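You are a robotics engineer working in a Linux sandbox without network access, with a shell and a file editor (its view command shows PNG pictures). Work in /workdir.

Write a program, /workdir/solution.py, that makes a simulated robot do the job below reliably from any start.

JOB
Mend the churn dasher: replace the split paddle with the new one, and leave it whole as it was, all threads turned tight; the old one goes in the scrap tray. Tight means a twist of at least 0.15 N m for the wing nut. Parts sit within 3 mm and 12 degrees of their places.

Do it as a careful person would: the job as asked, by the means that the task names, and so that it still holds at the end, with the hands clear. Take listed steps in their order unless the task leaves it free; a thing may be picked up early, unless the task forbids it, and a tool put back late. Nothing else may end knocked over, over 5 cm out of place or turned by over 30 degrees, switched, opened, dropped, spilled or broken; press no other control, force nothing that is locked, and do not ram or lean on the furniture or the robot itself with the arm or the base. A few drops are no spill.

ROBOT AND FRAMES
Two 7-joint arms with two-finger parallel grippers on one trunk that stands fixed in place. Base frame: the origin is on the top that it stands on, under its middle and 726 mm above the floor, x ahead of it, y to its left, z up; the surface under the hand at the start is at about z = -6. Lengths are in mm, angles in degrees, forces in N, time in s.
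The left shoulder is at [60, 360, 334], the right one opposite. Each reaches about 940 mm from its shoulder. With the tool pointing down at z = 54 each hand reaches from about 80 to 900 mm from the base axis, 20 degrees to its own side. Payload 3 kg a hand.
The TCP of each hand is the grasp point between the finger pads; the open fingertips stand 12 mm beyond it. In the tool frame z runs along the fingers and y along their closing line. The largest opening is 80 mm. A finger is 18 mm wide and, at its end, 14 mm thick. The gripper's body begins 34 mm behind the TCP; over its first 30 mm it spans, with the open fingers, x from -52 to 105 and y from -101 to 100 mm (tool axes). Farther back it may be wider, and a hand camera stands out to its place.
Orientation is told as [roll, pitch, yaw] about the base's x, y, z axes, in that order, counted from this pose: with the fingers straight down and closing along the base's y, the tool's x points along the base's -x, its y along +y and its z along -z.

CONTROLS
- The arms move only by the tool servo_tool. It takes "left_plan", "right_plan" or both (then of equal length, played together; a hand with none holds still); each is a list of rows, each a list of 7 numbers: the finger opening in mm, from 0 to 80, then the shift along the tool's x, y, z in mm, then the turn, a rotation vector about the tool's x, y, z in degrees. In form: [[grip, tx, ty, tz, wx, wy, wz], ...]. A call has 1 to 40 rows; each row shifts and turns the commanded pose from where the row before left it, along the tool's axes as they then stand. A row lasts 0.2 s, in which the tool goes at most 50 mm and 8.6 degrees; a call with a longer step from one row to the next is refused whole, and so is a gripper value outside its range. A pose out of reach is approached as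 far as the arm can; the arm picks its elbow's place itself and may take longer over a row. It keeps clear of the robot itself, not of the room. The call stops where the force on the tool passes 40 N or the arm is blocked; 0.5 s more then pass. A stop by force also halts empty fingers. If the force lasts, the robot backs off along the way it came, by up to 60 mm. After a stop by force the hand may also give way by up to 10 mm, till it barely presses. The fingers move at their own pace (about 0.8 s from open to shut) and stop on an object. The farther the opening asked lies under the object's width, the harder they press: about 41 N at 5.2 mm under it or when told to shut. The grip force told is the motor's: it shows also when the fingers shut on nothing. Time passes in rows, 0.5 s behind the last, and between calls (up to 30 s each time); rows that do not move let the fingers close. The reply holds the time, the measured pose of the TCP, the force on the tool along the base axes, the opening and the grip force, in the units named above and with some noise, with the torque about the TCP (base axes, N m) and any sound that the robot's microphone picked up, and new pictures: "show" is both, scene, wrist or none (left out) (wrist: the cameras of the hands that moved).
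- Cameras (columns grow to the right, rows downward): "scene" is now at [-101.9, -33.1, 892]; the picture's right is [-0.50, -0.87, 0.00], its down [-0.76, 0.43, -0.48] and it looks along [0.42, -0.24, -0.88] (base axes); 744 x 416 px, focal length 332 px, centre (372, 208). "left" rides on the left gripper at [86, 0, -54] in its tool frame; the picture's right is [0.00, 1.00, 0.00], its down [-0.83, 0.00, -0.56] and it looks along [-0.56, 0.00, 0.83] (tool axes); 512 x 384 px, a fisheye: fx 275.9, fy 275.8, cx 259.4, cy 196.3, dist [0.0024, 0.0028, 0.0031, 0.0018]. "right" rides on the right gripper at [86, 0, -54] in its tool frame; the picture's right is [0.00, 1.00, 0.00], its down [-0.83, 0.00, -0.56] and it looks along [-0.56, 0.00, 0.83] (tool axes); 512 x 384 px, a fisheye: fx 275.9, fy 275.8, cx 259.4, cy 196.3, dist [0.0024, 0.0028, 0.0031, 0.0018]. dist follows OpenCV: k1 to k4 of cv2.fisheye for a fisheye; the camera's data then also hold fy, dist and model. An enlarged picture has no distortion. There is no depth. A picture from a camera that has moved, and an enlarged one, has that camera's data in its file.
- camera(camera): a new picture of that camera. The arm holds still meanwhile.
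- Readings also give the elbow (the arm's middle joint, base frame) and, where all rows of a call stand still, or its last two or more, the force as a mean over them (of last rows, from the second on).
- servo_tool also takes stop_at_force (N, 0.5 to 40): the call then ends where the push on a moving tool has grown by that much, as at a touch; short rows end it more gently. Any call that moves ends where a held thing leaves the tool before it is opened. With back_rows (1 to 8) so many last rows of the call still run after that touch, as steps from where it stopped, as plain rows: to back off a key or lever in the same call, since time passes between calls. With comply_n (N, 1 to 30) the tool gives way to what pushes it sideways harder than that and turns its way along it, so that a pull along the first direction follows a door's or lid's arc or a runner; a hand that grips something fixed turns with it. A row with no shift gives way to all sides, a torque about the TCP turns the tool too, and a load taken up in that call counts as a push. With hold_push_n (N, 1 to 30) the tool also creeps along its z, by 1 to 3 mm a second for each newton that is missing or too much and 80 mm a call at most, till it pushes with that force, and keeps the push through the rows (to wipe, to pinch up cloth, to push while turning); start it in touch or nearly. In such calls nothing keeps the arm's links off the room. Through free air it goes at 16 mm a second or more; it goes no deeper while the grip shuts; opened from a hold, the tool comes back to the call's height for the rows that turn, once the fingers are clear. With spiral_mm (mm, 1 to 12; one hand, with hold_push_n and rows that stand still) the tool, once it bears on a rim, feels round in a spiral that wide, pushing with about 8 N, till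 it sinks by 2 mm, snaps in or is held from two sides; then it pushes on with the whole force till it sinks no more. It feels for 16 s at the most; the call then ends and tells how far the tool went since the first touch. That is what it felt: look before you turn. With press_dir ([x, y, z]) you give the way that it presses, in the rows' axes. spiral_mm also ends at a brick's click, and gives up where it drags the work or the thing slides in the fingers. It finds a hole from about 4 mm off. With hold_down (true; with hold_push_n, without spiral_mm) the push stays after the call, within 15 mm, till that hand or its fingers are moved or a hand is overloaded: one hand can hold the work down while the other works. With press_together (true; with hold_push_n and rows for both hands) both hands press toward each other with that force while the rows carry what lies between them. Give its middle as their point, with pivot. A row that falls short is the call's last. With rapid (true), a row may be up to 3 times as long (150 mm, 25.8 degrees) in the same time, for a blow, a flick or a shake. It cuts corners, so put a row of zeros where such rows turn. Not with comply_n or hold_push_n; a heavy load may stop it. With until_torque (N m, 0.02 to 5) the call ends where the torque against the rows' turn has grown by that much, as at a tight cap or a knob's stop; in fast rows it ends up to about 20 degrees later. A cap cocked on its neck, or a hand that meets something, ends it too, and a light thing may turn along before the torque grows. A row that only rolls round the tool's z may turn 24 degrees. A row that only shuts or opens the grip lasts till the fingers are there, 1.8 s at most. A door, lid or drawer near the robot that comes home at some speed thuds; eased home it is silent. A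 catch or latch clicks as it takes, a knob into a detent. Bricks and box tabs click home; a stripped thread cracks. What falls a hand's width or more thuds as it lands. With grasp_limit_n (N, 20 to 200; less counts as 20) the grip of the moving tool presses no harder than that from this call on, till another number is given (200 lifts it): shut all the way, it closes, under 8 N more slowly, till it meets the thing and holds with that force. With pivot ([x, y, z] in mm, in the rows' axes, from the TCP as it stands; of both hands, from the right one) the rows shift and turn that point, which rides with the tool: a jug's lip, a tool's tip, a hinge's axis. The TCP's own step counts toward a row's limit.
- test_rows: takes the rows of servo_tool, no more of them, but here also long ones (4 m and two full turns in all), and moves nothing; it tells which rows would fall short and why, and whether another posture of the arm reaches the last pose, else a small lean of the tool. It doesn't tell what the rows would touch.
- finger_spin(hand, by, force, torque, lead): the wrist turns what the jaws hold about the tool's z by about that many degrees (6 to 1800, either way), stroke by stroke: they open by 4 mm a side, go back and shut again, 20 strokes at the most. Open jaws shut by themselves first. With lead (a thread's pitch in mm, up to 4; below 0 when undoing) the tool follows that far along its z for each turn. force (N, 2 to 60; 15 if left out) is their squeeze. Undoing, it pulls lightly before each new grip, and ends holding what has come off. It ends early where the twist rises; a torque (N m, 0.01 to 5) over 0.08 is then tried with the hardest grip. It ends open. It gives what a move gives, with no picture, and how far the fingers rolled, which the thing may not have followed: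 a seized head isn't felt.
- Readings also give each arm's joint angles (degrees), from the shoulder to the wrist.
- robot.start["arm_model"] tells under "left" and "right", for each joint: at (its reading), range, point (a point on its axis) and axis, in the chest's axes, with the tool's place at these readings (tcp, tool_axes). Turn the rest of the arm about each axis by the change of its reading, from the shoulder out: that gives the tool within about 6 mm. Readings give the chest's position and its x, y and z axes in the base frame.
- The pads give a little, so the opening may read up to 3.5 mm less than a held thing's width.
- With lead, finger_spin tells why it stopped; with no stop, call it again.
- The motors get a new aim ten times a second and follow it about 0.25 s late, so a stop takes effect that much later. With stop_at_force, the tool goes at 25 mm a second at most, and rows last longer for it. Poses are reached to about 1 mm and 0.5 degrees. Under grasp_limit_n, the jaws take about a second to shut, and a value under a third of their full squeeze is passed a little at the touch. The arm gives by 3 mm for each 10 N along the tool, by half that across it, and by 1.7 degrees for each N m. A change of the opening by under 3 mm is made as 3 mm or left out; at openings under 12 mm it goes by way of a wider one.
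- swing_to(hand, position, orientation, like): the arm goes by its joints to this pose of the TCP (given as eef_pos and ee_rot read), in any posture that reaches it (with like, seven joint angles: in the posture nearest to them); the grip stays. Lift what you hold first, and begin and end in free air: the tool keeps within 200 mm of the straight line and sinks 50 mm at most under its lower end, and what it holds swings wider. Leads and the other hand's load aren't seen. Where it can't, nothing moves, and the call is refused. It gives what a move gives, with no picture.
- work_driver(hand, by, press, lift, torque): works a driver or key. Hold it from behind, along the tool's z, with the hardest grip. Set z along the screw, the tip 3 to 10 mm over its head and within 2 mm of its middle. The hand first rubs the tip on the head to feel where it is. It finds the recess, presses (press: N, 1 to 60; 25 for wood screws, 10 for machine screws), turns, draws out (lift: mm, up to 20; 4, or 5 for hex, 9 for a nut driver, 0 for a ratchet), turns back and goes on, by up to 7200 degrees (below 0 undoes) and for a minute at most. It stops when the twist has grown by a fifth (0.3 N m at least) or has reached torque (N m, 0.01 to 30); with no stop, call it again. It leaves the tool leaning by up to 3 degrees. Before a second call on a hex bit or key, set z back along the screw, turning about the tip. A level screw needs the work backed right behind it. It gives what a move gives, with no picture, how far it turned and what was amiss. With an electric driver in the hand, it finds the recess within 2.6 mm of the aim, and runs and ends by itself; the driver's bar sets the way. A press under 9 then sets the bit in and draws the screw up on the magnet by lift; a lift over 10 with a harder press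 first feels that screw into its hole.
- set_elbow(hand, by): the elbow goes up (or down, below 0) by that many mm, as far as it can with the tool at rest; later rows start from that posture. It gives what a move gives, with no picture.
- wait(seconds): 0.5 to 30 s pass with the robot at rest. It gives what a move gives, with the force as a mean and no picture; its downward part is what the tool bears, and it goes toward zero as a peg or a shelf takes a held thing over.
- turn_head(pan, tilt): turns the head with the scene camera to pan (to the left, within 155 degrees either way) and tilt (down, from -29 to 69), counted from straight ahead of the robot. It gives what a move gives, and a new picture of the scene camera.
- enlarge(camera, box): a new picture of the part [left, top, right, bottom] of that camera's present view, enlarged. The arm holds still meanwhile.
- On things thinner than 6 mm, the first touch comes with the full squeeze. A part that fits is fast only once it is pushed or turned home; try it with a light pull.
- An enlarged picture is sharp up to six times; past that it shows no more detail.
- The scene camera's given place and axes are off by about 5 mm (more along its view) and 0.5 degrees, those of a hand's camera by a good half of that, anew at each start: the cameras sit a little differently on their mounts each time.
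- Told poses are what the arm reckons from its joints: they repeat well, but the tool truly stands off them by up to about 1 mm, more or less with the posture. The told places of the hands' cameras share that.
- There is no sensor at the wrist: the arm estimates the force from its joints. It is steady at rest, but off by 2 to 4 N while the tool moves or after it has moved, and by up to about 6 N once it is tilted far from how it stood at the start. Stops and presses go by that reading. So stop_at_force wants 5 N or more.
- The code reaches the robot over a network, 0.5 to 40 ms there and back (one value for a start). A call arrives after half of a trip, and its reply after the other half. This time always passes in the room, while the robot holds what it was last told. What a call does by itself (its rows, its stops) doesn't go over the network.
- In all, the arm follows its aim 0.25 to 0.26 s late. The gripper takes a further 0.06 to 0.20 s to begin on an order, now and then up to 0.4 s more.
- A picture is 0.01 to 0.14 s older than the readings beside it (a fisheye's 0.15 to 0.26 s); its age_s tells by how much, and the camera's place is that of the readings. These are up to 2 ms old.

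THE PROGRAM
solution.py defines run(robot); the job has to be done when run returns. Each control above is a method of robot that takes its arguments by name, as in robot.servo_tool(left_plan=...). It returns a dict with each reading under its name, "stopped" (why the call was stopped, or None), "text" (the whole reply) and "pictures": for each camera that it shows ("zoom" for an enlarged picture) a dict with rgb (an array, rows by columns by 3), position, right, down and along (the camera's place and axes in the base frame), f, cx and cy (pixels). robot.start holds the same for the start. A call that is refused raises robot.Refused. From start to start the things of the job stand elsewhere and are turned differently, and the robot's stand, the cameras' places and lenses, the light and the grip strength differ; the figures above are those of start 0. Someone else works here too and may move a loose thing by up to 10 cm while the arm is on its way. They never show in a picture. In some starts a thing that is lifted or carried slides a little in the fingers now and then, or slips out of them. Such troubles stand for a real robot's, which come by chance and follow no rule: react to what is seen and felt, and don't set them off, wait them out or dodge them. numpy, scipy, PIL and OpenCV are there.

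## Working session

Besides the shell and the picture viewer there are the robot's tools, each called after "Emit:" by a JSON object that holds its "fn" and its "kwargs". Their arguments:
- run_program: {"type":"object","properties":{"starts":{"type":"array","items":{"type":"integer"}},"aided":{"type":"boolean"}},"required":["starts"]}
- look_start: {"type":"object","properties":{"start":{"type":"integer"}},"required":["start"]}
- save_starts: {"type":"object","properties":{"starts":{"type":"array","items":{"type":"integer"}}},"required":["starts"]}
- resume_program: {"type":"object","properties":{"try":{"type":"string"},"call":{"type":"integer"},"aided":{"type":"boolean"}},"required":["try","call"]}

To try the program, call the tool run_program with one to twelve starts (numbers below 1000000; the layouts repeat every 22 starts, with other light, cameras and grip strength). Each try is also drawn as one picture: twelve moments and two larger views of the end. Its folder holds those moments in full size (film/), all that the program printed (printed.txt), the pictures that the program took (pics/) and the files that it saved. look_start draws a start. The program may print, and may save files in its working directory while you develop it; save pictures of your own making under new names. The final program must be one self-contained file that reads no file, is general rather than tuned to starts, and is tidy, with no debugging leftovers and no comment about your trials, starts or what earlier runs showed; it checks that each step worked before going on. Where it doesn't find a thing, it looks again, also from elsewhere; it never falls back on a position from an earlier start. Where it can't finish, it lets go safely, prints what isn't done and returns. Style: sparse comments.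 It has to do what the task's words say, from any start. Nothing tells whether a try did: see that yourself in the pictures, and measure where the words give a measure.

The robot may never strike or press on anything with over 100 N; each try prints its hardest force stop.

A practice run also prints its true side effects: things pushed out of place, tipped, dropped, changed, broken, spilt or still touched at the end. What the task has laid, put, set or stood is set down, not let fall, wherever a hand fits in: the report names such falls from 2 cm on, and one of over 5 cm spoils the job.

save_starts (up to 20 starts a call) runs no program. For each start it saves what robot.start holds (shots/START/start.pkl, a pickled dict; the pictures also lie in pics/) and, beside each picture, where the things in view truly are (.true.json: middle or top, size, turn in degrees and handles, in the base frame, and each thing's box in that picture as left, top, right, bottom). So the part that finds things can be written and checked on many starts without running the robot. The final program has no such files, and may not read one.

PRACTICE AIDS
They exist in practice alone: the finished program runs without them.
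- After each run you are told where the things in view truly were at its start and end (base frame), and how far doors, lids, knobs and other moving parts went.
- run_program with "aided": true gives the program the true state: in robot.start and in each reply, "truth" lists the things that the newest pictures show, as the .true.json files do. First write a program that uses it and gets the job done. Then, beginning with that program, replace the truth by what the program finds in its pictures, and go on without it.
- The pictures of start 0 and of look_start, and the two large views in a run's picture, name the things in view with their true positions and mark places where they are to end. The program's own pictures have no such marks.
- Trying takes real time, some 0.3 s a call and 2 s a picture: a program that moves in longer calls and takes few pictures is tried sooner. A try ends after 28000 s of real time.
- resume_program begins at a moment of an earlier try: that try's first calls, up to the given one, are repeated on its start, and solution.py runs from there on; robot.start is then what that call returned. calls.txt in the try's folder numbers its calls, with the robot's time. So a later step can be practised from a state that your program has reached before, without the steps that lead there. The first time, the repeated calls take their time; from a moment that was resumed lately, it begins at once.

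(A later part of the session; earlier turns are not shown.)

```bash
cd /workdir; cat src/30_shapes.py src/35_spot.py src/40_things.py
```

```text
def finger_shape(opening):
    shape = Shape(spacing=0.8)
    outlines = [((8.7, 9.35, -5), (8.7, 9.35, 7)), ((8.7, 14.25, -5), (8.7, 14.2, 7)),
                ((6.5, 1, 11.45), (6.5, 12, 11.75)), ((-8.7, 0.5, -5.3), (-8.7, 7, -5.45)),
                ((-8, -0.4, -5.7), (-3, -0.4, -5.7)), ((-8, 7.95, -5.7), (8, 7.95, -5.7)),
                ((9, 17.6, -9), (10, 23.95, -20))]
    for side in (1, -1):
        for outline in outlines:
            shape.path(*[(x, side * (opening / 2 + y), z) for x, y, z in outline])
    return shape.join(Shape(spacing=3).path((17.4, -24, -35), (17.4, 24, -35)))


def hand_solids(opening):
    solids = [block((-19, 19), (-102, 102), (-95, -34))]
    for side in (1, -1):
        for x, y, z in ((9.5, (0.2, 15), (-7, 12.5)), (10, (7, 21), (-17, -5)), (11, (10, 26), (-35, -15))):
            solids.append(block((-x, x), side * (opening / 2 + np.array(y)), z))
    return solids


def paddle_shape():
    shape = Shape([block((-46, 46), (-4, 4), (0, 36)), block((-9.9, 9.9), (-9.9, 9.9), (0, 36))], 2.0)
    quarter = [(0, 9.9), (9.9, 9.9), (9.9, 4), (46, 4), (46, 0)]
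    for sx in (1, -1):
        for sy in (1, -1):
            for z in (0, 36):
                shape.path(*[(sx * x, sy * y, z) for x, y in quarter])
                shape.join(Shape(spacing=1).path((0, sy * 4.45, z), (sx * 4.45, sy * 4.45, z), (sx * 4.45, 0, z)))
                shape.join(Shape(spacing=1).path((sx * 46, 0, z), (sx * 46, sy * 4, z)))
            for x, y in quarter[1::2]:
                shape.path((sx * x, sy * y, 0), (sx * x, sy * y, 36))
            shape.circle(5, 4, frame((sx * 29, 0, 18), turn(X, 90 * sy)))
    return shape


def ring_shape(radius, bore, height, bevel=0.6):
    shape = Shape([drum(radius - bevel, (0, height)), drum(radius, (bevel, height - bevel))])
    for face, edge in ((0, bevel), (height, height - bevel)):
        shape.circle(radius, edge).circle(radius - bevel, face).circle(bore + bevel, face)
    return shape.barrel(radius, bevel, height - bevel)


def nut_shape():
    shape = ring_shape(8.0, 3.35, 12)
    for sx in (1, -1):
        for y in (1.5, -1.5):
            for line in (((8.3, 3.3), (18.3, 9.8)), ((14.8, 19.1), (7.6, 12.4))):
                shape.path(*[(sx * x, y, z) for x, z in line])
        shape.path((sx * 19.1, 0, 11.5), (sx * 19.1, 0, 17.5))
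        shape.solids.append(block((-7, 6.5), (-1.5, 1.5), (-3.4, 3.4), frame((sx * 12, 0, 11.3), turn(Y, -39 * sx))))
    return shape


def shaft_shape():
    shape = Shape([block((-4, 4), (-4, 4), (80, 161.4)), drum(2.8, (161, TIP - 1.7)), drum(2, (161, TIP))], 1.0)
    shape.circle(2, TIP).circle(3, TIP - 1.7).barrel(2.85, 165, TIP - 2)
    for x in (4, -4):
        for y in (4, -4):
            shape.join(Shape(spacing=3).path((x, y, 82), (x, y, 161)))
    return shape


def stand_shape():
    shape = Shape([block((-108, 108), (-50, 50), (0, 14)), drum(56, (0, 69)), block((0, 145), (-24, 24), (0, 56)),
                   drum(11, (69, 80))], 5.0)
    return shape.circle(55, 70).circle(52.5, 70).join(shaft_shape())


def tray_shape():
    shape = Shape([block((-80, 80), (-55, 55), (0, 4))], 4.0)
    for side in (1, -1):
        for x, y in ((80, 55), (77, 52)):
            shape.path((side * x, -42, 35), (side * x, 42, 35)).path((-67, side * y, 35), (67, side * y, 35))
        shape.solids += [block((side * 77, side * 80), (-55, 55), (0, 35)),
                         block((-80, 80), (side * 52, side * 55), (0, 35))]
    return shape


BOARD = frame((0, -95, 0), turn(X, 61))
LEAFLET = [block((-225, 225), (-10, 315), (-25, 15), BOARD), block((-225, 225), (-95, 110), (0, 15)),
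           block((-225, 225), (30, 110), (0, 240))]


def lattice(xs, ys, z):
    return [(x, y, z) for x in xs for y in ys]


class Overview:
    """A whole picture, with each pixel's colour taken relative to the table's."""

    def __init__(self, view, table, solids, balls, near):
        self.view, self.table, self.near = view, table, near
        self.grid = np.dstack(np.meshgrid(*map(np.arange, view.size)))
        self.ground = view.on_level(self.grid, table)[..., :2]
        self.free = ~self.covered(solids, balls)
        far = norm(self.ground - near)[self.free]
        colours = np.log(cv2.GaussianBlur(view.rgb, (0, 0), 0.7) + 4)
        red, green, blue = np.moveaxis(colours - np.median(colours[self.free][far <= np.quantile(far, 0.3)], 0), 2, 0)
        self.light, self.pale, self.green = green, blue - red, green - red

    def covered(self, solids, balls=()):
        rays = self.view.rays(self.grid[2::4, 2::4]).astype(np.float32)
        hit, depth = np.zeros(rays.shape[:2], bool), np.full(rays.shape[:2], 25.0)
        for _ in range(40):
            gap = distance(self.view.eye + rays * depth[..., None], solids)
            hit |= gap < 3
            depth += np.clip(gap, 4, 300)
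        for centre, radius in zip(*balls):
            span = norm(centre - self.view.eye)
            if span > radius + 20:
                hit |= rays @ (centre - self.view.eye) > np.sqrt(span**2 - (1.15 * radius) ** 2)
        return cv2.resize(np.uint8(hit), self.view.size, interpolation=cv2.INTER_NEAREST) > 0

    def match(self, evidence, on, off):
        """The pose on the table that best puts the marks on onto the evidence and the marks off beside it."""
        spots = self.ground[(evidence > 0) & self.free & (norm(self.ground) < 1200)]
        if len(spots) < 50:
            return None, 0.0
        marks = np.vstack([on, off])
        weights = np.r_[np.full(len(on), 0.5 / len(on)), np.full(len(off), -0.5 / len(off))]
        evidence = cv2.GaussianBlur(np.float32(np.clip(evidence, -1, 1) * self.free), (0, 0), 1.5)
        rng, scale = np.random.default_rng(0), np.array([marks[:, 0].max(), marks[:, 0].max(), 1.5])
        trials = np.c_[rng.choice(spots, 30000), rng.uniform(0, 7, 30000)] + rng.normal(0, scale / 2, (30000, 3))
        for spread in (0.15, 0.1, 0.06, 0.03, 0.015, 0.01):
            flat = (marks[:, 0] + 1j * marks[:, 1]) * np.exp(1j * trials[:, 2:]) + trials[:, :1] + 1j * trials[:, 1:2]
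            pixels = self.view.pixels(np.dstack([flat.real, flat.imag, 0 * flat.real + marks[:, 2] + self.table]))
            worth = (self.view.sample(pixels, evidence) * self.view.inside(pixels)) @ weights
            best = trials[np.argsort(-worth)[:int(1000 * spread)]]
            trials = np.vstack([best, np.resize(best, (4000, 3)) + rng.normal(0, spread * scale, (4000, 3))])
        return frame((*best[0, :2], self.table), turn(Z, np.degrees(best[0, 2]))), worth.max()

    def tray(self):
        xs, ys = np.linspace(-70, 70, 6), np.linspace(-46, 46, 5)
        return self.match(5 * (self.pale - 0.65), lattice(xs, ys, 33),
                          lattice(xs, (-68, 68), 33) + lattice((-93, 93), ys, 33))

    def leaflet(self):
        paper = ndimage.minimum_filter(self.light + np.minimum(self.pale, 0.4), 3)
        gutters = lattice((-195, -105, 0, 105, 195), (20, 110, 240), 0) + lattice((40, 110, 180), (285,), 0)
        drawings = lattice((-150, -50, 50, 150), (200,), 0) + lattice((50, 150), (55, 70), 0)
        around = lattice(np.linspace(-190, 190, 5), (-15,), 0) + lattice((-228, 228), (10, 60, 120, 180), 0)
        return self.match(3 * (paper - 0.4), apply(BOARD, gutters), apply(BOARD, drawings + around))

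    def wall_votes(self):
        """Points on the table's level, and whether each shows the wall's colour."""
        keep = (self.free & (norm(self.ground) < 1100))[::5, ::5]
        return self.ground[::5, ::5][keep], ((self.green > 0.09) & (self.green > 0.58 * self.pale))[::5, ::5][keep]

    def bare(self):
        groove = ndimage.black_tophat(self.light, 7) > 0.16
        return self.free & (abs(self.light) < 0.6) & (abs(self.pale) < 0.2) & (abs(self.green) < 0.09) & ~groove

    def specks(self, strength, size):
        """The middles of patches, about size mm across, that stand out by their strength; the clearest first."""
        span = size * self.view.f[0] / (self.view.eye[2] - self.table)
        standing = ndimage.white_tophat(np.maximum(strength, 0), int(50 * span / size))
        weight = np.clip(standing - 0.8, 0, 2) * self.free * (norm(self.ground) < 1350)
        labels, count = ndimage.label(ndimage.distance_transform_edt(weight == 0) < span / 6)
        index = np.arange(1, count + 1)
        middles = np.reshape(ndimage.center_of_mass(weight > 0, labels, index), (-1, 2))[:, ::-1]
        sizes = [max(s.stop - s.start for s in box) for box in ndimage.find_objects(labels)]
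        worth = np.minimum(ndimage.sum(weight, labels, index), span**2 / 10)
        worth /= 1 + (norm(self.view.on_level(middles, self.table)[:, :2] - self.near) / 350) ** 2
        return [middles[i] for i in np.argsort(-worth) if 0.3 < sizes[i] / span < 2.6]

    def wood(self):
        return np.minimum(self.light / 0.35, 1 + self.green / 0.03) - np.maximum(self.pale - 0.08, 0) / 0.08

    def dark(self):
        return -self.light / 0.35

    def white(self):
        return np.minimum(self.light / 0.3, self.pale / 0.13)

    def brass(self):
        return -self.pale / 0.18

    def steel(self):
        return np.maximum(abs(self.light - ndimage.uniform_filter(self.light, 31)) / 0.2, self.pale / 0.1)


def wall_solids(points, votes):
    """The half of the room that lies beyond the wall, if one is in view."""
    best, solids = 150, []
    for yaw in range(0, 360, 2):
        depth = points @ turn(Z, yaw)[:2, 0]
        order = np.argsort(-depth)
        tally = np.cumsum(np.where(votes[order], 1, -1)) * (depth[order] > 100)
        if tally.max() > best:
            best, start = tally.max(), depth[order][tally.argmax()] - 30
            solids = [block((start, 3000), (-3000, 3000), (-800, 2000), frame(R=turn(Z, yaw)))]
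    return solids


class Thing:
    """Something on the table. pose is None while its place is unknown or it is in a hand."""

    def __init__(self, name, shape):
        self.name, self.shape, self.pose = name, shape, None

    def solids(self):
        return [] if self.pose is None else placed(self.pose, self.shape.solids)


class Part(Thing):
    """seat is its pose on the dasher, where it may be turned by any of turns. When it has fallen over it
    lies in one of the ways in fallen, and gets back on its foot by being set down in the way propped."""

    def __init__(self, name, shape, tint, seat, turns, grasps, fallen, propped):
        super().__init__(name, shape)
        self.tint, self.seat, self.grasps, self.fallen, self.propped = tint, seat, grasps, fallen, propped
        self.turns = [frame(R=turn(Z, yaw)) for yaw in turns]
        self.size, _, self.height = np.ptp(shape.points, axis=0)
        self.middle = self.height / 2 * Z
        self.flips = [np.eye(4), frame(2 * self.middle, turn(X, 180))]

    def resting(self, point, R):
        """Its pose with the axes R, its middle over the point and its lowest edge at the point's level."""
        return frame(point - (*(R @ self.middle)[:2], (self.shape.points @ R[2]).min()), R)


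# T is the tool's pose in the part's frame once it holds it, and take the pose in which it closes on it.
Grasp = namedtuple("Grasp", "T take width opening cost")


def grasps(yaws, lean, back, height, width, cost, base=np.eye(4)):
    poses = [base @ frame(turn(Z, yaw) @ (-back, 0, height), aim(yaw, lean)) for yaw in yaws]
    return [Grasp(T, T, width, width + 24, cost) for T in poses]


def paddle(name, tint, seat):
    ends = (0, 180)
    hub = grasps(ends, 0, 0, 29, 20, 0) + grasps(ends, 40, 0, 27, 20, 0) + grasps(ends, 0, 0, 39, 20, 2)
    wing = grasps(ends, 25, 27, 28, 8, 0.5) + grasps(ends, 45, 29, 28, 8, 0.5) + grasps(ends, 0, 30, 28, 8, 1.5)
    corner = grasps(ends, 0, 40, 39, 8, 3) + grasps(ends, 25, 41, 37, 8, 3) + grasps(ends, 50, 42, 32, 8, 3)
    tipping = [grasp._replace(take=frame(3 * Z, turn(X, roll)) @ grasp.T, opening=52, cost=grasp.cost + 5)
               for grasp in hub[:2] + wing[:2] for roll in (20, -20)]
    flat = [grasp for lean in (-20, 0) for grasp in grasps(ends, lean, 0, 5, 36, 2, frame(18 * Z, turn(X, -90)))]
    return Part(name, paddle_shape(), tint, seat, ends, hub + wing + corner + tipping + flat,
                [turn(X, 90), turn(Y, 90)], turn(Y, 90))


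def ring(name, tint, bore, height, seat):
    yaws = range(0, 360, 30)
    return Part(name, ring_shape(11.95, bore, height), tint, seat, yaws,
                grasps(yaws, 45, 0, 15, 24, 0) + grasps(yaws, 0, 0, 14, 24, 1.5) + grasps([0], 70, 4, 10, 24, 3),
                [turn(Y, 90)], turn(Y, 25))


def wing_nut(seat):
    nut = Part("wing nut", nut_shape(), Overview.steel, seat, range(0, 360, 30),
               [grasp._replace(opening=50) for grasp in grasps((0, 180), 0, 0, 14, 16, 0)],
               [turn(X, 90) @ turn(Z, roll) for roll in (-20, 20)], turn(X, 25))
    nut.flips = [np.eye(4)]
    return nut
```

```bash
cd /workdir; cat src/50_arm.py src/60_room.py
```

```text
class Camera:
    def __init__(self, robot, name):
        self.robot, self.name, self.fix = robot, name, np.eye(4)
        self.lens = View(robot.start["pictures"][name])

    def view(self):
        return View(self.robot.camera(camera=self.name)["pictures"][self.name], self.fix)

    def zoom(self, points, border):
        """An enlarged picture of the points, with so many mm around them."""
        pixels = self.lens.pixels(points)
        pad = border * self.lens.f[0] / norm(np.mean(points, 0) - self.lens.eye)
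        side = min(np.ptp(pixels, axis=0).max() + 2 * pad, self.lens.size[1])
        corner = np.clip((pixels.min(0) + pixels.max(0) - side) / 2, 0, self.lens.size - side)
        box = [int(v) for v in (*corner, *(corner + side))]
        return View(self.robot.enlarge(camera=self.name, box=box)["pictures"]["zoom"], self.fix)


class Arm(Camera):
    """One arm with its gripper and hand camera. A held part is load, at the pose held in the tool's frame."""

    def __init__(self, robot, name):
        super().__init__(robot, name)
        self.kin = Kinematics(robot.start, name)
        self.mount = inverse(self.told_pose(robot.start)) @ self.lens.T
        self.rest, self.opening, self.load, self.held, self.calibrated = np.array(REST, float), 80, None, None, False
        self.read(robot.start)

    def told_pose(self, reply):
        R = Rotation.from_euler("xyz", reply[self.name + "_ee_rot"], degrees=True).as_matrix()
        return frame(reply[self.name + "_eef_pos"], R @ DOWN)

    def read(self, reply):
        """Takes over the readings and tells why the call stopped, if it did."""
        self.T = self.told_pose(reply)
        self.lens.T = self.T @ self.mount
        self.q, self.force, self.moment, self.width = (
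            np.array(reply[f"{self.name}_{key}"]) for key in ("joint angles", "force", "moment", "grip_width"))
        if self.load and self.width < 3:
            part, self.load = self.load, None
            raise Setback(f"the {part.name} slipped out of the fingers")
        return reply["stopped"]

    def rows(self, steps, **options):
        plan = [[float(v) for v in (self.opening, *step)] for step in steps]
        for first in range(0, len(plan), 40):
            stopped = self.read(self.robot.servo_tool(**{self.name + "_plan": plan[first:first + 40]}, **options))
            if stopped:
                return stopped

    def go(self, T, pace=25.0, **options):
        """Moves straight to the pose T, by pace mm a row."""
        step = inverse(self.T) @ T
        shift, twist = step[:3, 3], rotvec(step[:3, :3])
        count = int(max(norm(shift) / pace, norm(twist) / 6)) + 1
        return self.rows([(*(turn(twist, -i / count) @ shift / count), *(twist / count)) for i in range(count)],
                         **options)

    def move(self, T):
        if self.go(T):
            raise Setback(f"the {self.name} arm was stopped on its way")

    def feel(self, T, pace=5.0, force=9):
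        """Moves toward the pose T; true if something touched first."""
        return bool(self.go(T, pace, stop_at_force=force))

    def roll(self, angle, pace=23.0, **options):
        """Rolls the tool, which points down, anticlockwise as seen from above."""
        count = int(abs(angle) / pace) + 1
        return self.rows([(0, 0, 0, 0, 0, -angle / count)] * count, **options)

    def wind(self, pivot, angle, **options):
        """Turns the tool about an upright thread through the pivot."""
        count = int(abs(angle) / 8) + 1
        step = inverse(self.T) @ moved(self.T, pivot, np.r_[PITCH / 360 * Z, Z] * angle / count)
        return self.rows([(*step[:3, 3], *rotvec(step[:3, :3]))] * count, **options)

    def grip(self, opening, force=GRIP):
        self.opening = opening
        self.rows([np.zeros(6)], grasp_limit_n=force)

    def swing(self, q):
        T = self.kin.frames(q)[-1][0]
        with warnings.catch_warnings(action="ignore"):
            angles = Rotation.from_matrix(T[:3, :3] @ DOWN).as_euler("xyz", degrees=True)
        try:
            reply = self.robot.swing_to(hand=self.name, position=T[:3, 3].tolist(), orientation=angles.tolist(),
                                        like=q.tolist())
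        except self.robot.Refused:
            return self.move(T)
        if self.read(reply):
            raise Setback(f"the {self.name} arm was stopped on its way")

    def settle(self):
        self.read(self.robot.wait(seconds=0.5))

    def zoom(self, points, border):
        self.settle()
        return super().zoom(points, border)

    def calibrate(self):
        """Finds where the hand camera truly sits from its picture of the fingers."""
        self.grip(50)
        fingers = finger_shape(50)
        view = self.zoom(apply(self.T, fingers.points), 6)
        fingers = finger_shape(self.width)
        seen, score = fit(view, fingers, self.T, freedom(8 * np.eye(3), [unit(self.T[:3, 3] - view.eye)]))
        log("calibrate", self.name, score, seen[:3, 3] - self.T[:3, 3])
        if score > 0.55:
            self.fix, self.calibrated = inverse(view.T) @ self.T @ inverse(seen) @ view.T, True

    def blockers(self):
        load = placed(self.held, self.load.shape.solids) if self.load else []
        return placed(self.T, hand_solids(self.width) + load)


ROBOT_SOLIDS = [
    drum(56, (0, 90)), block((-95, 60), (-30, 30), (0, 102)), drum(23, (0, 800), frame((-5, 0, 100), turn(Y, -11.2))),
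    *[block((-100, 165), (y - 112, y + 112), (-10, 8)) for y in (360, -360)],
    *[block((-95, 135), (y - 95, y + 95), (0, 60), rounding=50) for y in (360, -360)],
    *[block((-80, 122), (y - 68, y + 68), (0, 145), rounding=55) for y in (360, -360)],
]
HEAD = block((-230, -70), (-80, 80), (820, 960))
WORK_MARGINS = np.array([0, 10, 25, 25, 18, 10, 10])
TRAVEL_MARGINS = np.array([0, 12, 35, 35, 30, 28, 22])


def finger_balls(opening):
    tips = [(x, y, z, 4.5) for x in (4.5, -4.5) for y in (4.5, 10) for z in (7.5, -1)]
    return [(x, side * (opening / 2 + y), z, r) for side in (1, -1)
            for x, y, z, r in tips + [(0, 14, -12, 10), (0, 18, -26, 12)]]


def load_balls(part, held):
    return [(*point, 2) for point in apply(held, part.shape.points[::12])]


def ball_gaps(centres, radii, others, other_radii):
    """For each ball of each posture, the gap to the nearest of the other balls."""
    squares = (centres**2).sum(-1)[..., None] - 2 * centres @ others.swapaxes(-1, -2) + (others**2).sum(-1)[..., None, :]
    return (np.sqrt(np.maximum(squares, 0)) - other_radii).min(-1) - radii


class Space:
    """What one arm has to keep clear of, and the ways that it can take."""

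    def __init__(self, arm, solids, other_balls):
        self.arm, self.kin, self.solids, self.other_balls = arm, arm.kin, [*solids, *ROBOT_SOLIDS, HEAD], other_balls

    def gaps(self, centres, radii):
        return np.minimum(distance(centres, self.solids) - radii, ball_gaps(centres, radii, *self.other_balls))

    def clearance(self, q, extra=(), last_link=6):
        """The gap around each ball of each posture, and the balls' links."""
        centres, radii, links = self.kin.balls(q, extra)
        keep, base = (links > 0) & (links <= last_link), links <= 1
        own = ball_gaps(centres[:, keep], radii[keep], centres[:, base], radii[base]) + 999 * (links[keep] < 5)
        return np.minimum(self.gaps(centres[:, keep], radii[keep]), own), links[keep]

    def room(self, q, last_link=5):
        gaps, links = self.clearance(q, (), last_link)
        return (gaps - WORK_MARGINS[links]).min(1)

    def hand_cost(self, poses, opening):
        """The price of having the hand at these poses, or None if it does not fit."""
        balls = np.array(LINK_BALLS[-1] + finger_balls(opening), float)
        gaps = self.gaps(np.array([apply(T, balls[:, :3]) for T in poses]), balls[:, 3]).min(0)
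        body = gaps[:len(LINK_BALLS[-1])].min()
        return 6 / body if body > 3 and gaps.min() > 0.5 else None

    def postures(self, poses, opening):
        """The postures at the first pose from which the arm can follow the others, with their costs."""
        base = self.hand_cost(poses, opening)
        first = np.zeros((0, 7)) if base is None else self.kin.postures(poses[0])
        q, cost = first, np.zeros(len(first))
        for T in poses:
            if len(q):
                before, (q, miss) = q, self.kin.follow(q, T)
                room, slack = self.room(q), self.kin.slack(q)
                good = (miss < 1) & (room > 0)
                strain = 20 / (abs(room) + 10) + 24 / (slack + 3) + (np.abs(q - before)[:, :6].max(1) / 25) ** 2
                first, q, cost = first[good], q[good], np.maximum(cost, base + strain)[good]
        return first, cost

    def route(self, goal, extra):
        """Postures that lead from the present one to the goal in straight, clear swings."""
        ends = np.array([self.arm.q, goal])
        at_ends, links = self.clearance(ends, extra)
        least = np.minimum(at_ends * 0.6, at_ends - 1)

        def clear(a, b):
            q = np.linspace(a, b, int(np.abs(b - a).max() / 1.5) + 2)
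            away = np.abs(q[:, None] - ends).max(2, keepdims=True)
            needed = np.minimum(TRAVEL_MARGINS[links], (least + np.maximum(away - 8, 0)).min(1))
            return all((self.clearance(q[::k], extra)[0] >= needed[::k]).all() for k in (7, 1))

        if clear(*ends):
            return [goal]
        tools = self.kin.frames(ends)[-1]
        for top in tools[:, 2, 3].max() + np.array([0, 50, 120, 220]):
            vias = [self.kin.follow(q, shifted(T, (top - T[2, 3]) * Z))[0][0] for q, T in zip(ends, tools)]
            path = [ends[0], *vias, goal]
            if self.kin.slack(np.array(vias)).min() > 6 and all(map(clear, path, path[1:])):
                break
        else:
            path = self.explore(ends, clear)
        path = [a + share * (b - a) for a, b in zip(path, path[1:]) for share in (0, 1 / 3, 2 / 3)] + [goal]
        here, kept = 0, []
        while here < len(path) - 1:
            here = next((i for i in range(len(path) - 1, here, -1) if clear(path[here], path[i])), here + 1)
            kept.append(path[here])
        return kept

    def explore(self, ends, clear):
        """Grows a tree of clear swings from each end until the two meet."""
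        rng = np.random.default_rng(0)
        trees = [[[q]] for q in ends]
        for attempt in range(1500):
            q = rng.normal(ends[0] + rng.uniform() * (ends[1] - ends[0]), min(15 + attempt / 5, 70))
            q = np.clip(q, self.kin.low + 10, self.kin.high - 10)
            if self.kin.frames(q)[-1][0, 2, 3] < 250:
                continue
            reached = []
            for tree in trees:
                branch = min(tree, key=lambda branch: norm(branch[-1] - q) + 15 * len(branch))
                if clear(q, branch[-1]):
                    tree.append(branch + [q])
                    reached.append(branch)
            if len(reached) == 2:
                return reached[0] + [q] + reached[1][::-1]
        raise Trouble(f"the {self.arm.name} arm finds no clear way")
```

```bash
cd /workdir; cat src/70_bench.py src/80_plan.py
```

```text
class Bench:
    """What is known of the table and the things on it, and the looks that keep it up to date."""

    def __init__(self, robot):
        self.robot, self.head = robot, Camera(robot, "scene")
        self.arms = [Arm(robot, "left"), Arm(robot, "right")]
        self.stand, self.tray = Thing("dasher", stand_shape()), Thing("scrap tray", tray_shape())
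        self.old = paddle("split paddle", Overview.dark, frame(80 * Z))
        self.new = paddle("new paddle", Overview.wood, frame(80 * Z))
        self.nut = wing_nut(frame(173.5 * Z))
        above = [ring("spacer", Overview.white, 6.1, 14, frame(115.7 * Z)),
                 paddle("upper paddle", Overview.wood, frame(129.6 * Z, turn(Z, 90))),
                 ring("brass collar", Overview.brass, 3.3, 8, frame(165.5 * Z)), self.nut]
        self.stack, self.whole = [self.old, *above], [self.new, *above]
        self.things = [self.stand, self.tray, self.old, *self.whole]
        self.table, self.leaflets, self.walls, self.spots = 0.0, [], [], np.zeros((0, 3))

    def solids(self, *but):
        boards = [solid for T in self.leaflets for solid in placed(T, LEAFLET)]
        return boards + [solid for thing in self.things if thing not in but for solid in thing.solids()]

    def space(self, arm, *but, resting=True):
        other = self.arms[arm is self.arms[0]]
        centres, radii, _ = other.kin.balls(other.rest if resting else other.q, finger_balls(other.width))
        top = block((-3000, 3000), (-3000, 3000), (self.table - 900, self.table))
        return Space(arm, [*self.solids(*but), *self.walls, top], (centres[0], radii))

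    def overview(self, view, *but, near=(150, 0)):
        balls = [arm.kin.balls(arm.q) for arm in self.arms]
        solids = ROBOT_SOLIDS + self.solids(*but)
        for arm in self.arms:
            solids += arm.blockers()
        return Overview(view, self.table, solids, (np.vstack([b[0][0] for b in balls]), np.r_[balls[0][1], balls[1][1]]),
                        near)

    def face(self, pan):
        self.head.lens = View(self.robot.turn_head(pan=float(pan), tilt=69)["pictures"]["scene"])
        return self.head.lens

    def tip(self):
        return apply(self.stand.pose, TIP * Z)

    def on_shaft(self, pose):
        return norm(pose[:2, 3] - self.stand.pose[:2, 3]) < 6

    def dasher(self):
        shape = Shape().join(self.stand.shape)
        for part in self.stack:
            shape.join(part.shape, part.seat if part.pose is None else inverse(self.stand.pose) @ part.pose)
        return shape

    def put_dasher(self, T):
        for part in self.stack:
            part.pose = T @ (part.seat if part.pose is None else inverse(self.stand.pose) @ part.pose)
        self.stand.pose = T

    def survey(self):
        """Finds the dasher, the tray, the obstacles and the bare table with the head camera."""
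        views, trays, boards = {}, [], []
        for pan in (90, -90, 0, 150, -150):
            views[pan] = self.face(pan)
            seen = self.overview(views[pan])
            trays.append(seen.tray())
            boards.append(seen.leaflet())
            if 0 in views and min(max(score for _, score in found) for found in (trays, boards)) > 0.65:
                break
        T, score = max(trays, key=lambda found: found[1])
        self.tray.pose = T if score > 0.45 else None
        for T, score in sorted(boards, key=lambda found: -found[1]):
            if score > 0.5 and all(norm(T[:3, 3] - other[:3, 3]) > 350 for other in self.leaflets):
                self.leaflets.append(T)
        log("survey", *[s for _, s in trays + boards])
        votes = [self.overview(view).wall_votes() for view in views.values()]
        self.walls = wall_solids(*map(np.concatenate, zip(*votes)))
        if not any(self.spot_dasher(self.overview(self.face(pan))) for pan in PANS):
            raise Trouble("the dasher is nowhere to be seen")
        any(self.spot(self.new, self.head, self.face(pan), self.stand.pose[:2, 3]) for pan in PANS)
        self.find_spots(self.overview(views[0]))
        self.choose_rests()

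    def spot_dasher(self, seen):
        """Looks closely at each patch of light wood until one is the dasher's upper paddle."""
        for pixel in seen.specks(seen.wood(), 100)[:8]:
            T = frame(seen.view.on_level(pixel, self.table + 158) - 158 * Z)
            close = self.head.zoom(apply(T, [0 * Z, TIP * Z]), 85)
            for _ in range(2):
                starts = [T @ frame(R=turn(Z, yaw)) for yaw in range(0, 180, 30)]
                T, score = best_fit(close, self.dasher(), starts, freedom([25 * X, 25 * Y], [18 * Z]), ROBOT_SOLIDS)
            log("dasher", T[:3, 3], score)
            if score > 0.5:
                marks = [lattice(side * np.arange(95, 135, 5), (-9, 0, 9), 35) for side in (1, -1)]
                colours = seen.view.sample(seen.view.pixels(apply(T, marks)))
                crank_side = np.argmax((colours[..., 0] - colours[..., 1]).max(1))
                self.put_dasher(T @ frame(R=turn(Z, 180 * crank_side)))
                return True
        return False

    def spot(self, thing, camera, view, near):
        """Searches a whole picture for a loose thing, and takes its pose from a closer look."""
        if thing is self.tray:
            T, score = self.overview(view, near=near).tray()
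            log("spot tray", score)
            thing.pose = T if score > 0.6 else None
            return score > 0.6
        seen = self.overview(view, self.tray, near=near)
        for pixel in seen.specks(thing.tint(seen), thing.size)[:5]:
            point = view.on_level(pixel, self.table + 0.6 * thing.height) - 0.6 * thing.height * Z
            close = camera.zoom([point + thing.middle], thing.size / 2 + 30)
            starts = [thing.resting(point, turn(Z, yaw) @ R) for R in (np.eye(3), *thing.fallen)
                      for yaw in range(0, 360 if thing is self.nut else 180, 30)]
            reach = 5 + thing.size / 5
            T, score = best_fit(close, thing.shape, starts, freedom([reach * X, reach * Y, 5 * Z], [18 * Z]),
                                ROBOT_SOLIDS + self.solids() + [s for arm in self.arms for s in arm.blockers()])
            log("spot", thing.name, camera.name, T[:3, 3], T[2, :3], score)
            if score > 0.55:
                thing.pose = T
                return True
        return False

    def find_spots(self, seen):
        """Lists bare places to put parts down, each with how far it lies outside what surely is table."""
        corners = [(0, 0)] + [apply(T, half * (x, y, 0))[:2] for T, half, _ in self.solids()
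                              if T[2, 3] < 30 and norm(T[:3, 3] - self.stand.pose[:3, 3]) < 750
                              for x in (1, -1) for y in (1, -1)]
        hull = cv2.convexHull(np.float32(corners))
        grid = np.dstack(np.meshgrid(np.arange(-300, 800, 3.0), np.arange(-800, 800, 3.0), self.table))
        pixels = seen.view.pixels(grid)
        bare = seen.view.sample(pixels, np.float32(seen.bare())) * seen.view.inside(pixels)
        clean = ndimage.uniform_filter(bare, 27) > 0.985
        spots = [(x, y, -cv2.pointPolygonTest(hull, (x, y), True)) for x, y, _ in grid[::9, ::9][clean[::9, ::9]]]
        self.spots = np.reshape([spot for spot in spots if spot[2] < 110], (-1, 3))

    def parking(self, part, R=np.eye(3)):
        """Poses in which the part could stand on the table, each with its price."""
        points = self.spots * (1, 1, 0) + (self.table + 15) * Z
        loose = distance(points, self.solids(part, self.stand, *self.stack))
        fixed = distance(points, [*ROBOT_SOLIDS, *self.stand.solids(), *self.walls])
        prices = (norm(points - self.stand.pose[:3, 3]) / 120 + np.maximum(self.spots[:, 2], 0) / 40
                  + np.maximum(100 - loose, 0) / 35 + np.maximum(90 - fixed, 0) / 30)
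        return [(prices[i], part.resting(points[i] - 15 * Z, self.stand.pose[:3, :3] @ turn(Z, yaw) @ R))
                for i in np.argsort(prices) if min(loose[i], fixed[i]) > part.size / 2 + 25 for yaw in range(0, 360, 45)]

    def in_tray(self, part):
        """Poses in which the part, the way up that it is, could rest in the tray."""
        ways = [R for R in (np.eye(3), *part.fallen) if abs(R[2] @ part.pose[2, :3]) > 0.8]
        return [(abs(x) / 20, self.tray.pose @ part.resting(np.array([x, 0, 4]), turn(Z, yaw) @ R))
                for R in ways for x in (0, 18, -18) for yaw in (0, 180)] + [
                (1 + abs(x) / 20, self.tray.pose @ part.resting(np.array([x, 0, 4]), turn(Z, yaw) @ R))
                for R in ways for x in (0, 22, -22) for yaw in (35, -35, 145, -145)]

    def choose_rests(self):
        """Has each arm rest with its shoulder turned out of the way of the dasher."""
        for arm in self.arms:
            facing = arm.kin.sign[0] * heading(self.stand.pose[:3, 3] - arm.kin.shoulder)
            postures = np.array([REST, (facing, -35, 0, 60, 0, 110, 0), (facing, -15, 0, 50, 0, 110, 0)], float)
            centres, radii, links = arm.kin.balls(postures)
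            gaps = (norm(centres[..., :2] - self.stand.pose[:2, 3]) - radii)[:, links <= 1].min(1)
            worth = np.minimum(gaps, 135) - np.arange(3) - 999 * (self.space(arm).room(postures, 6) < 10)
            arm.rest = postures[worth.argmax()]

    def sight_shaft(self, arm, view, reach=4.0):
        """Corrects the dasher's pose from a picture of this arm's camera."""
        T, score = fit(view, self.dasher(), self.stand.pose, freedom(reach * np.eye(3), [reach / 2 * Z]), arm.blockers())
        log("shaft", score, T[:3, 3] - self.stand.pose[:3, 3], heading(T[:3, 0]))
        if score < GOOD_FIT:
            return reach < 10 and self.sight_shaft(arm, view, 20.0)
        self.put_dasher(T if reach > 10 else frame(T[:3, 3], self.stand.pose[:3, :3]))
        return True

    def sight(self, arm, view, thing, reach):
        """Corrects a thing's pose from a picture of this arm's camera; false if it is not there."""
        ways = freedom([reach * X, reach * Y, min(reach, 5) * Z], [min(reach, 12) * Z])
        T, score = fit(view, thing.shape, thing.pose, ways, arm.blockers() + self.solids(thing))
        log("sight", thing.name, score, T[:3, 3] - thing.pose[:3, 3], wrap(heading(T[:3, 0]) - heading(thing.pose[:3, 0])))
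        if score >= GOOD_FIT:
            thing.pose = T
        return score >= GOOD_FIT

    def inspect(self, arm, view):
        """Measures how the part lies in the fingers."""
        axes, part = arm.T[:3, :3].T, arm.load
        ways = freedom(axes * [[7], [2], [7]], axes * [[5], [12], [12 if part is self.nut else 5]])
        starts = [arm.T @ arm.held @ frame(R=turn(Z, yaw)) for yaw in ((0, 25, -25) if part is self.nut else (0,))]
        T, score = best_fit(view, part.shape, starts, ways, placed(arm.T, hand_solids(arm.width)))
        change = inverse(arm.T @ arm.held) @ T
        log("held", part.name, score, change[:3, 3], rotvec(change[:3, :3]))
        if score >= GOOD_FIT:
            arm.held = inverse(arm.T) @ T
        return score >= GOOD_FIT

    def set_table(self, z):
        for thing in (self.tray, self.new):
            if thing.pose is not None:
                thing.pose = shifted(thing.pose, (z - thing.pose[2, 3]) * Z)
        self.table = z


Plan = namedtuple("Plan", "cost arm grasp source pick target place", defaults=[None] * 6)


class Planner:
    """Chooses the arm, the grasp and the postures for taking a part from where it is to a target."""

    def __init__(self, bench, part):
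        self.bench, self.part, self.known = bench, part, {}
        self.spaces = {arm: bench.space(arm, part) for arm in bench.arms}

    def way_in(self, pose, grip):
        """Tool poses from free air down to the grip. At the shaft it starts to one side, to see the tip."""
        T = pose @ grip
        if not self.bench.on_shaft(pose):
            return [shifted(T, rise * Z) for rise in (70, 30, 0)]
        rise = self.bench.tip()[2] + 16 - pose[2, 3]
        aside = (20 * T[:3, 1] - 20 * np.cross(Z, T[:3, 1]) + 6 * Z) * (self.part is not self.bench.nut)
        return [shifted(T, rise * Z + aside)] + [shifted(T, share * rise * Z) for share in (1, 0.5, 0)]

    def cheapest(self, arm, poses, opening, q):
        key = arm, poses[0].tobytes(), len(poses)
            self.known[key] = self.spaces[arm].postures(poses, opening)
        postures, costs = self.known[key]
        costs = costs + np.abs(postures - q) @ (3, 3, 3, 2, 2, 1, 1) / 600
        return (costs.min(), postures[costs.argmin()]) if len(costs) else (np.inf, None)

    def reach(self, arm, pose, grasp, q, taking=False):
        poses = self.way_in(pose, grasp.take if taking else grasp.T)
        if taking and grasp.take is not grasp.T and self.bench.on_shaft(pose):
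            return np.inf, None
        if self.part is self.bench.nut and self.bench.on_shaft(pose):
            poses += [moved(poses[-1], pose[:3, 3], np.r_[0, 0, 0, yaw * Z]) for yaw in (45, 92, 30, -30, -92)]
        return self.cheapest(arm, poses, grasp.opening, q)

    def picks(self):
        for arm in self.bench.arms:
            if arm.load is self.part:
                return [Plan(0, arm, Grasp(inverse(arm.held), None, arm.width, arm.width + 24, 0), None, arm.q)]
        plans = []
        for arm, other in zip(self.bench.arms, self.bench.arms[::-1]):
            change = 1.5 * (np.abs(other.q - other.rest).max() > 25)
            for grasp, flip in product(self.part.grasps, self.part.flips):
                cost, q = self.reach(arm, self.part.pose @ flip, grasp, arm.q, True)
                if q is not None:
                    plans.append(Plan(cost + grasp.cost + change, arm, grasp, self.part.pose @ flip, q))
        return sorted(plans, key=lambda plan: plan.cost)

    def direct(self, targets, useful=lambda target: True):
        """The cheapest way to one of the priced targets with a single grasp, or None."""
        options = []
        for pick in self.picks():
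            closing = pick.arm.kin.frames(pick.pick)[-1][0, :3, 1]
            options += [(pick.cost + price + 0.4 * norm(target[:3, :3] @ pick.grasp.T[:3, 1] - closing), pick, target)
                        for price, target in targets]
        best, patience = Plan(np.inf), 40
        for bound, pick, target in sorted(options, key=lambda option: option[0])[:4000]:
            patience -= best.arm is not None
            if bound + 1 > best.cost or not patience:
                break
            cost, q = self.reach(pick.arm, target, pick.grasp, pick.pick)
            if bound + cost < best.cost and useful(target):
                best = pick._replace(cost=bound + cost, target=target, place=q)
        return best if best.arm else None

    def toward(self, targets):
        """A way to a target, or else to a place on the table from which another grasp gets there."""
        plan = self.direct(targets)
        if plan is None or plan.cost > 14:
            finishers = [(arm, grasp) for arm in self.bench.arms for grasp in self.part.grasps
                         if any(self.reach(arm, target, grasp, arm.q)[0] < 8 for _, target in targets[:60])]
            relay = finishers and self.direct(self.bench.parking(self.part), lambda pose: any(
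                self.reach(arm, pose, grasp, arm.q, True)[0] + grasp.cost < 5 for arm, grasp in finishers))
            plan = relay or plan
        if not plan:
            raise Trouble(f"no hand can bring the {self.part.name} to its place")
        return plan

    def at_nut(self):
        """The arm, its posture and the middle of the half turn in which it works the nut."""
        grasp, plans = self.part.grasps[0], []
        for arm, spin in product(self.bench.arms, self.part.turns):
            cost, q = self.reach(arm, self.part.pose @ spin, grasp, arm.q)
            plans.append(Plan(cost, arm, grasp, self.part.pose @ spin, q))
        best = min(plans, key=lambda plan: plan.cost)
        if best.pick is None:
            raise Trouble("no hand can turn the wing nut")
        return best
```

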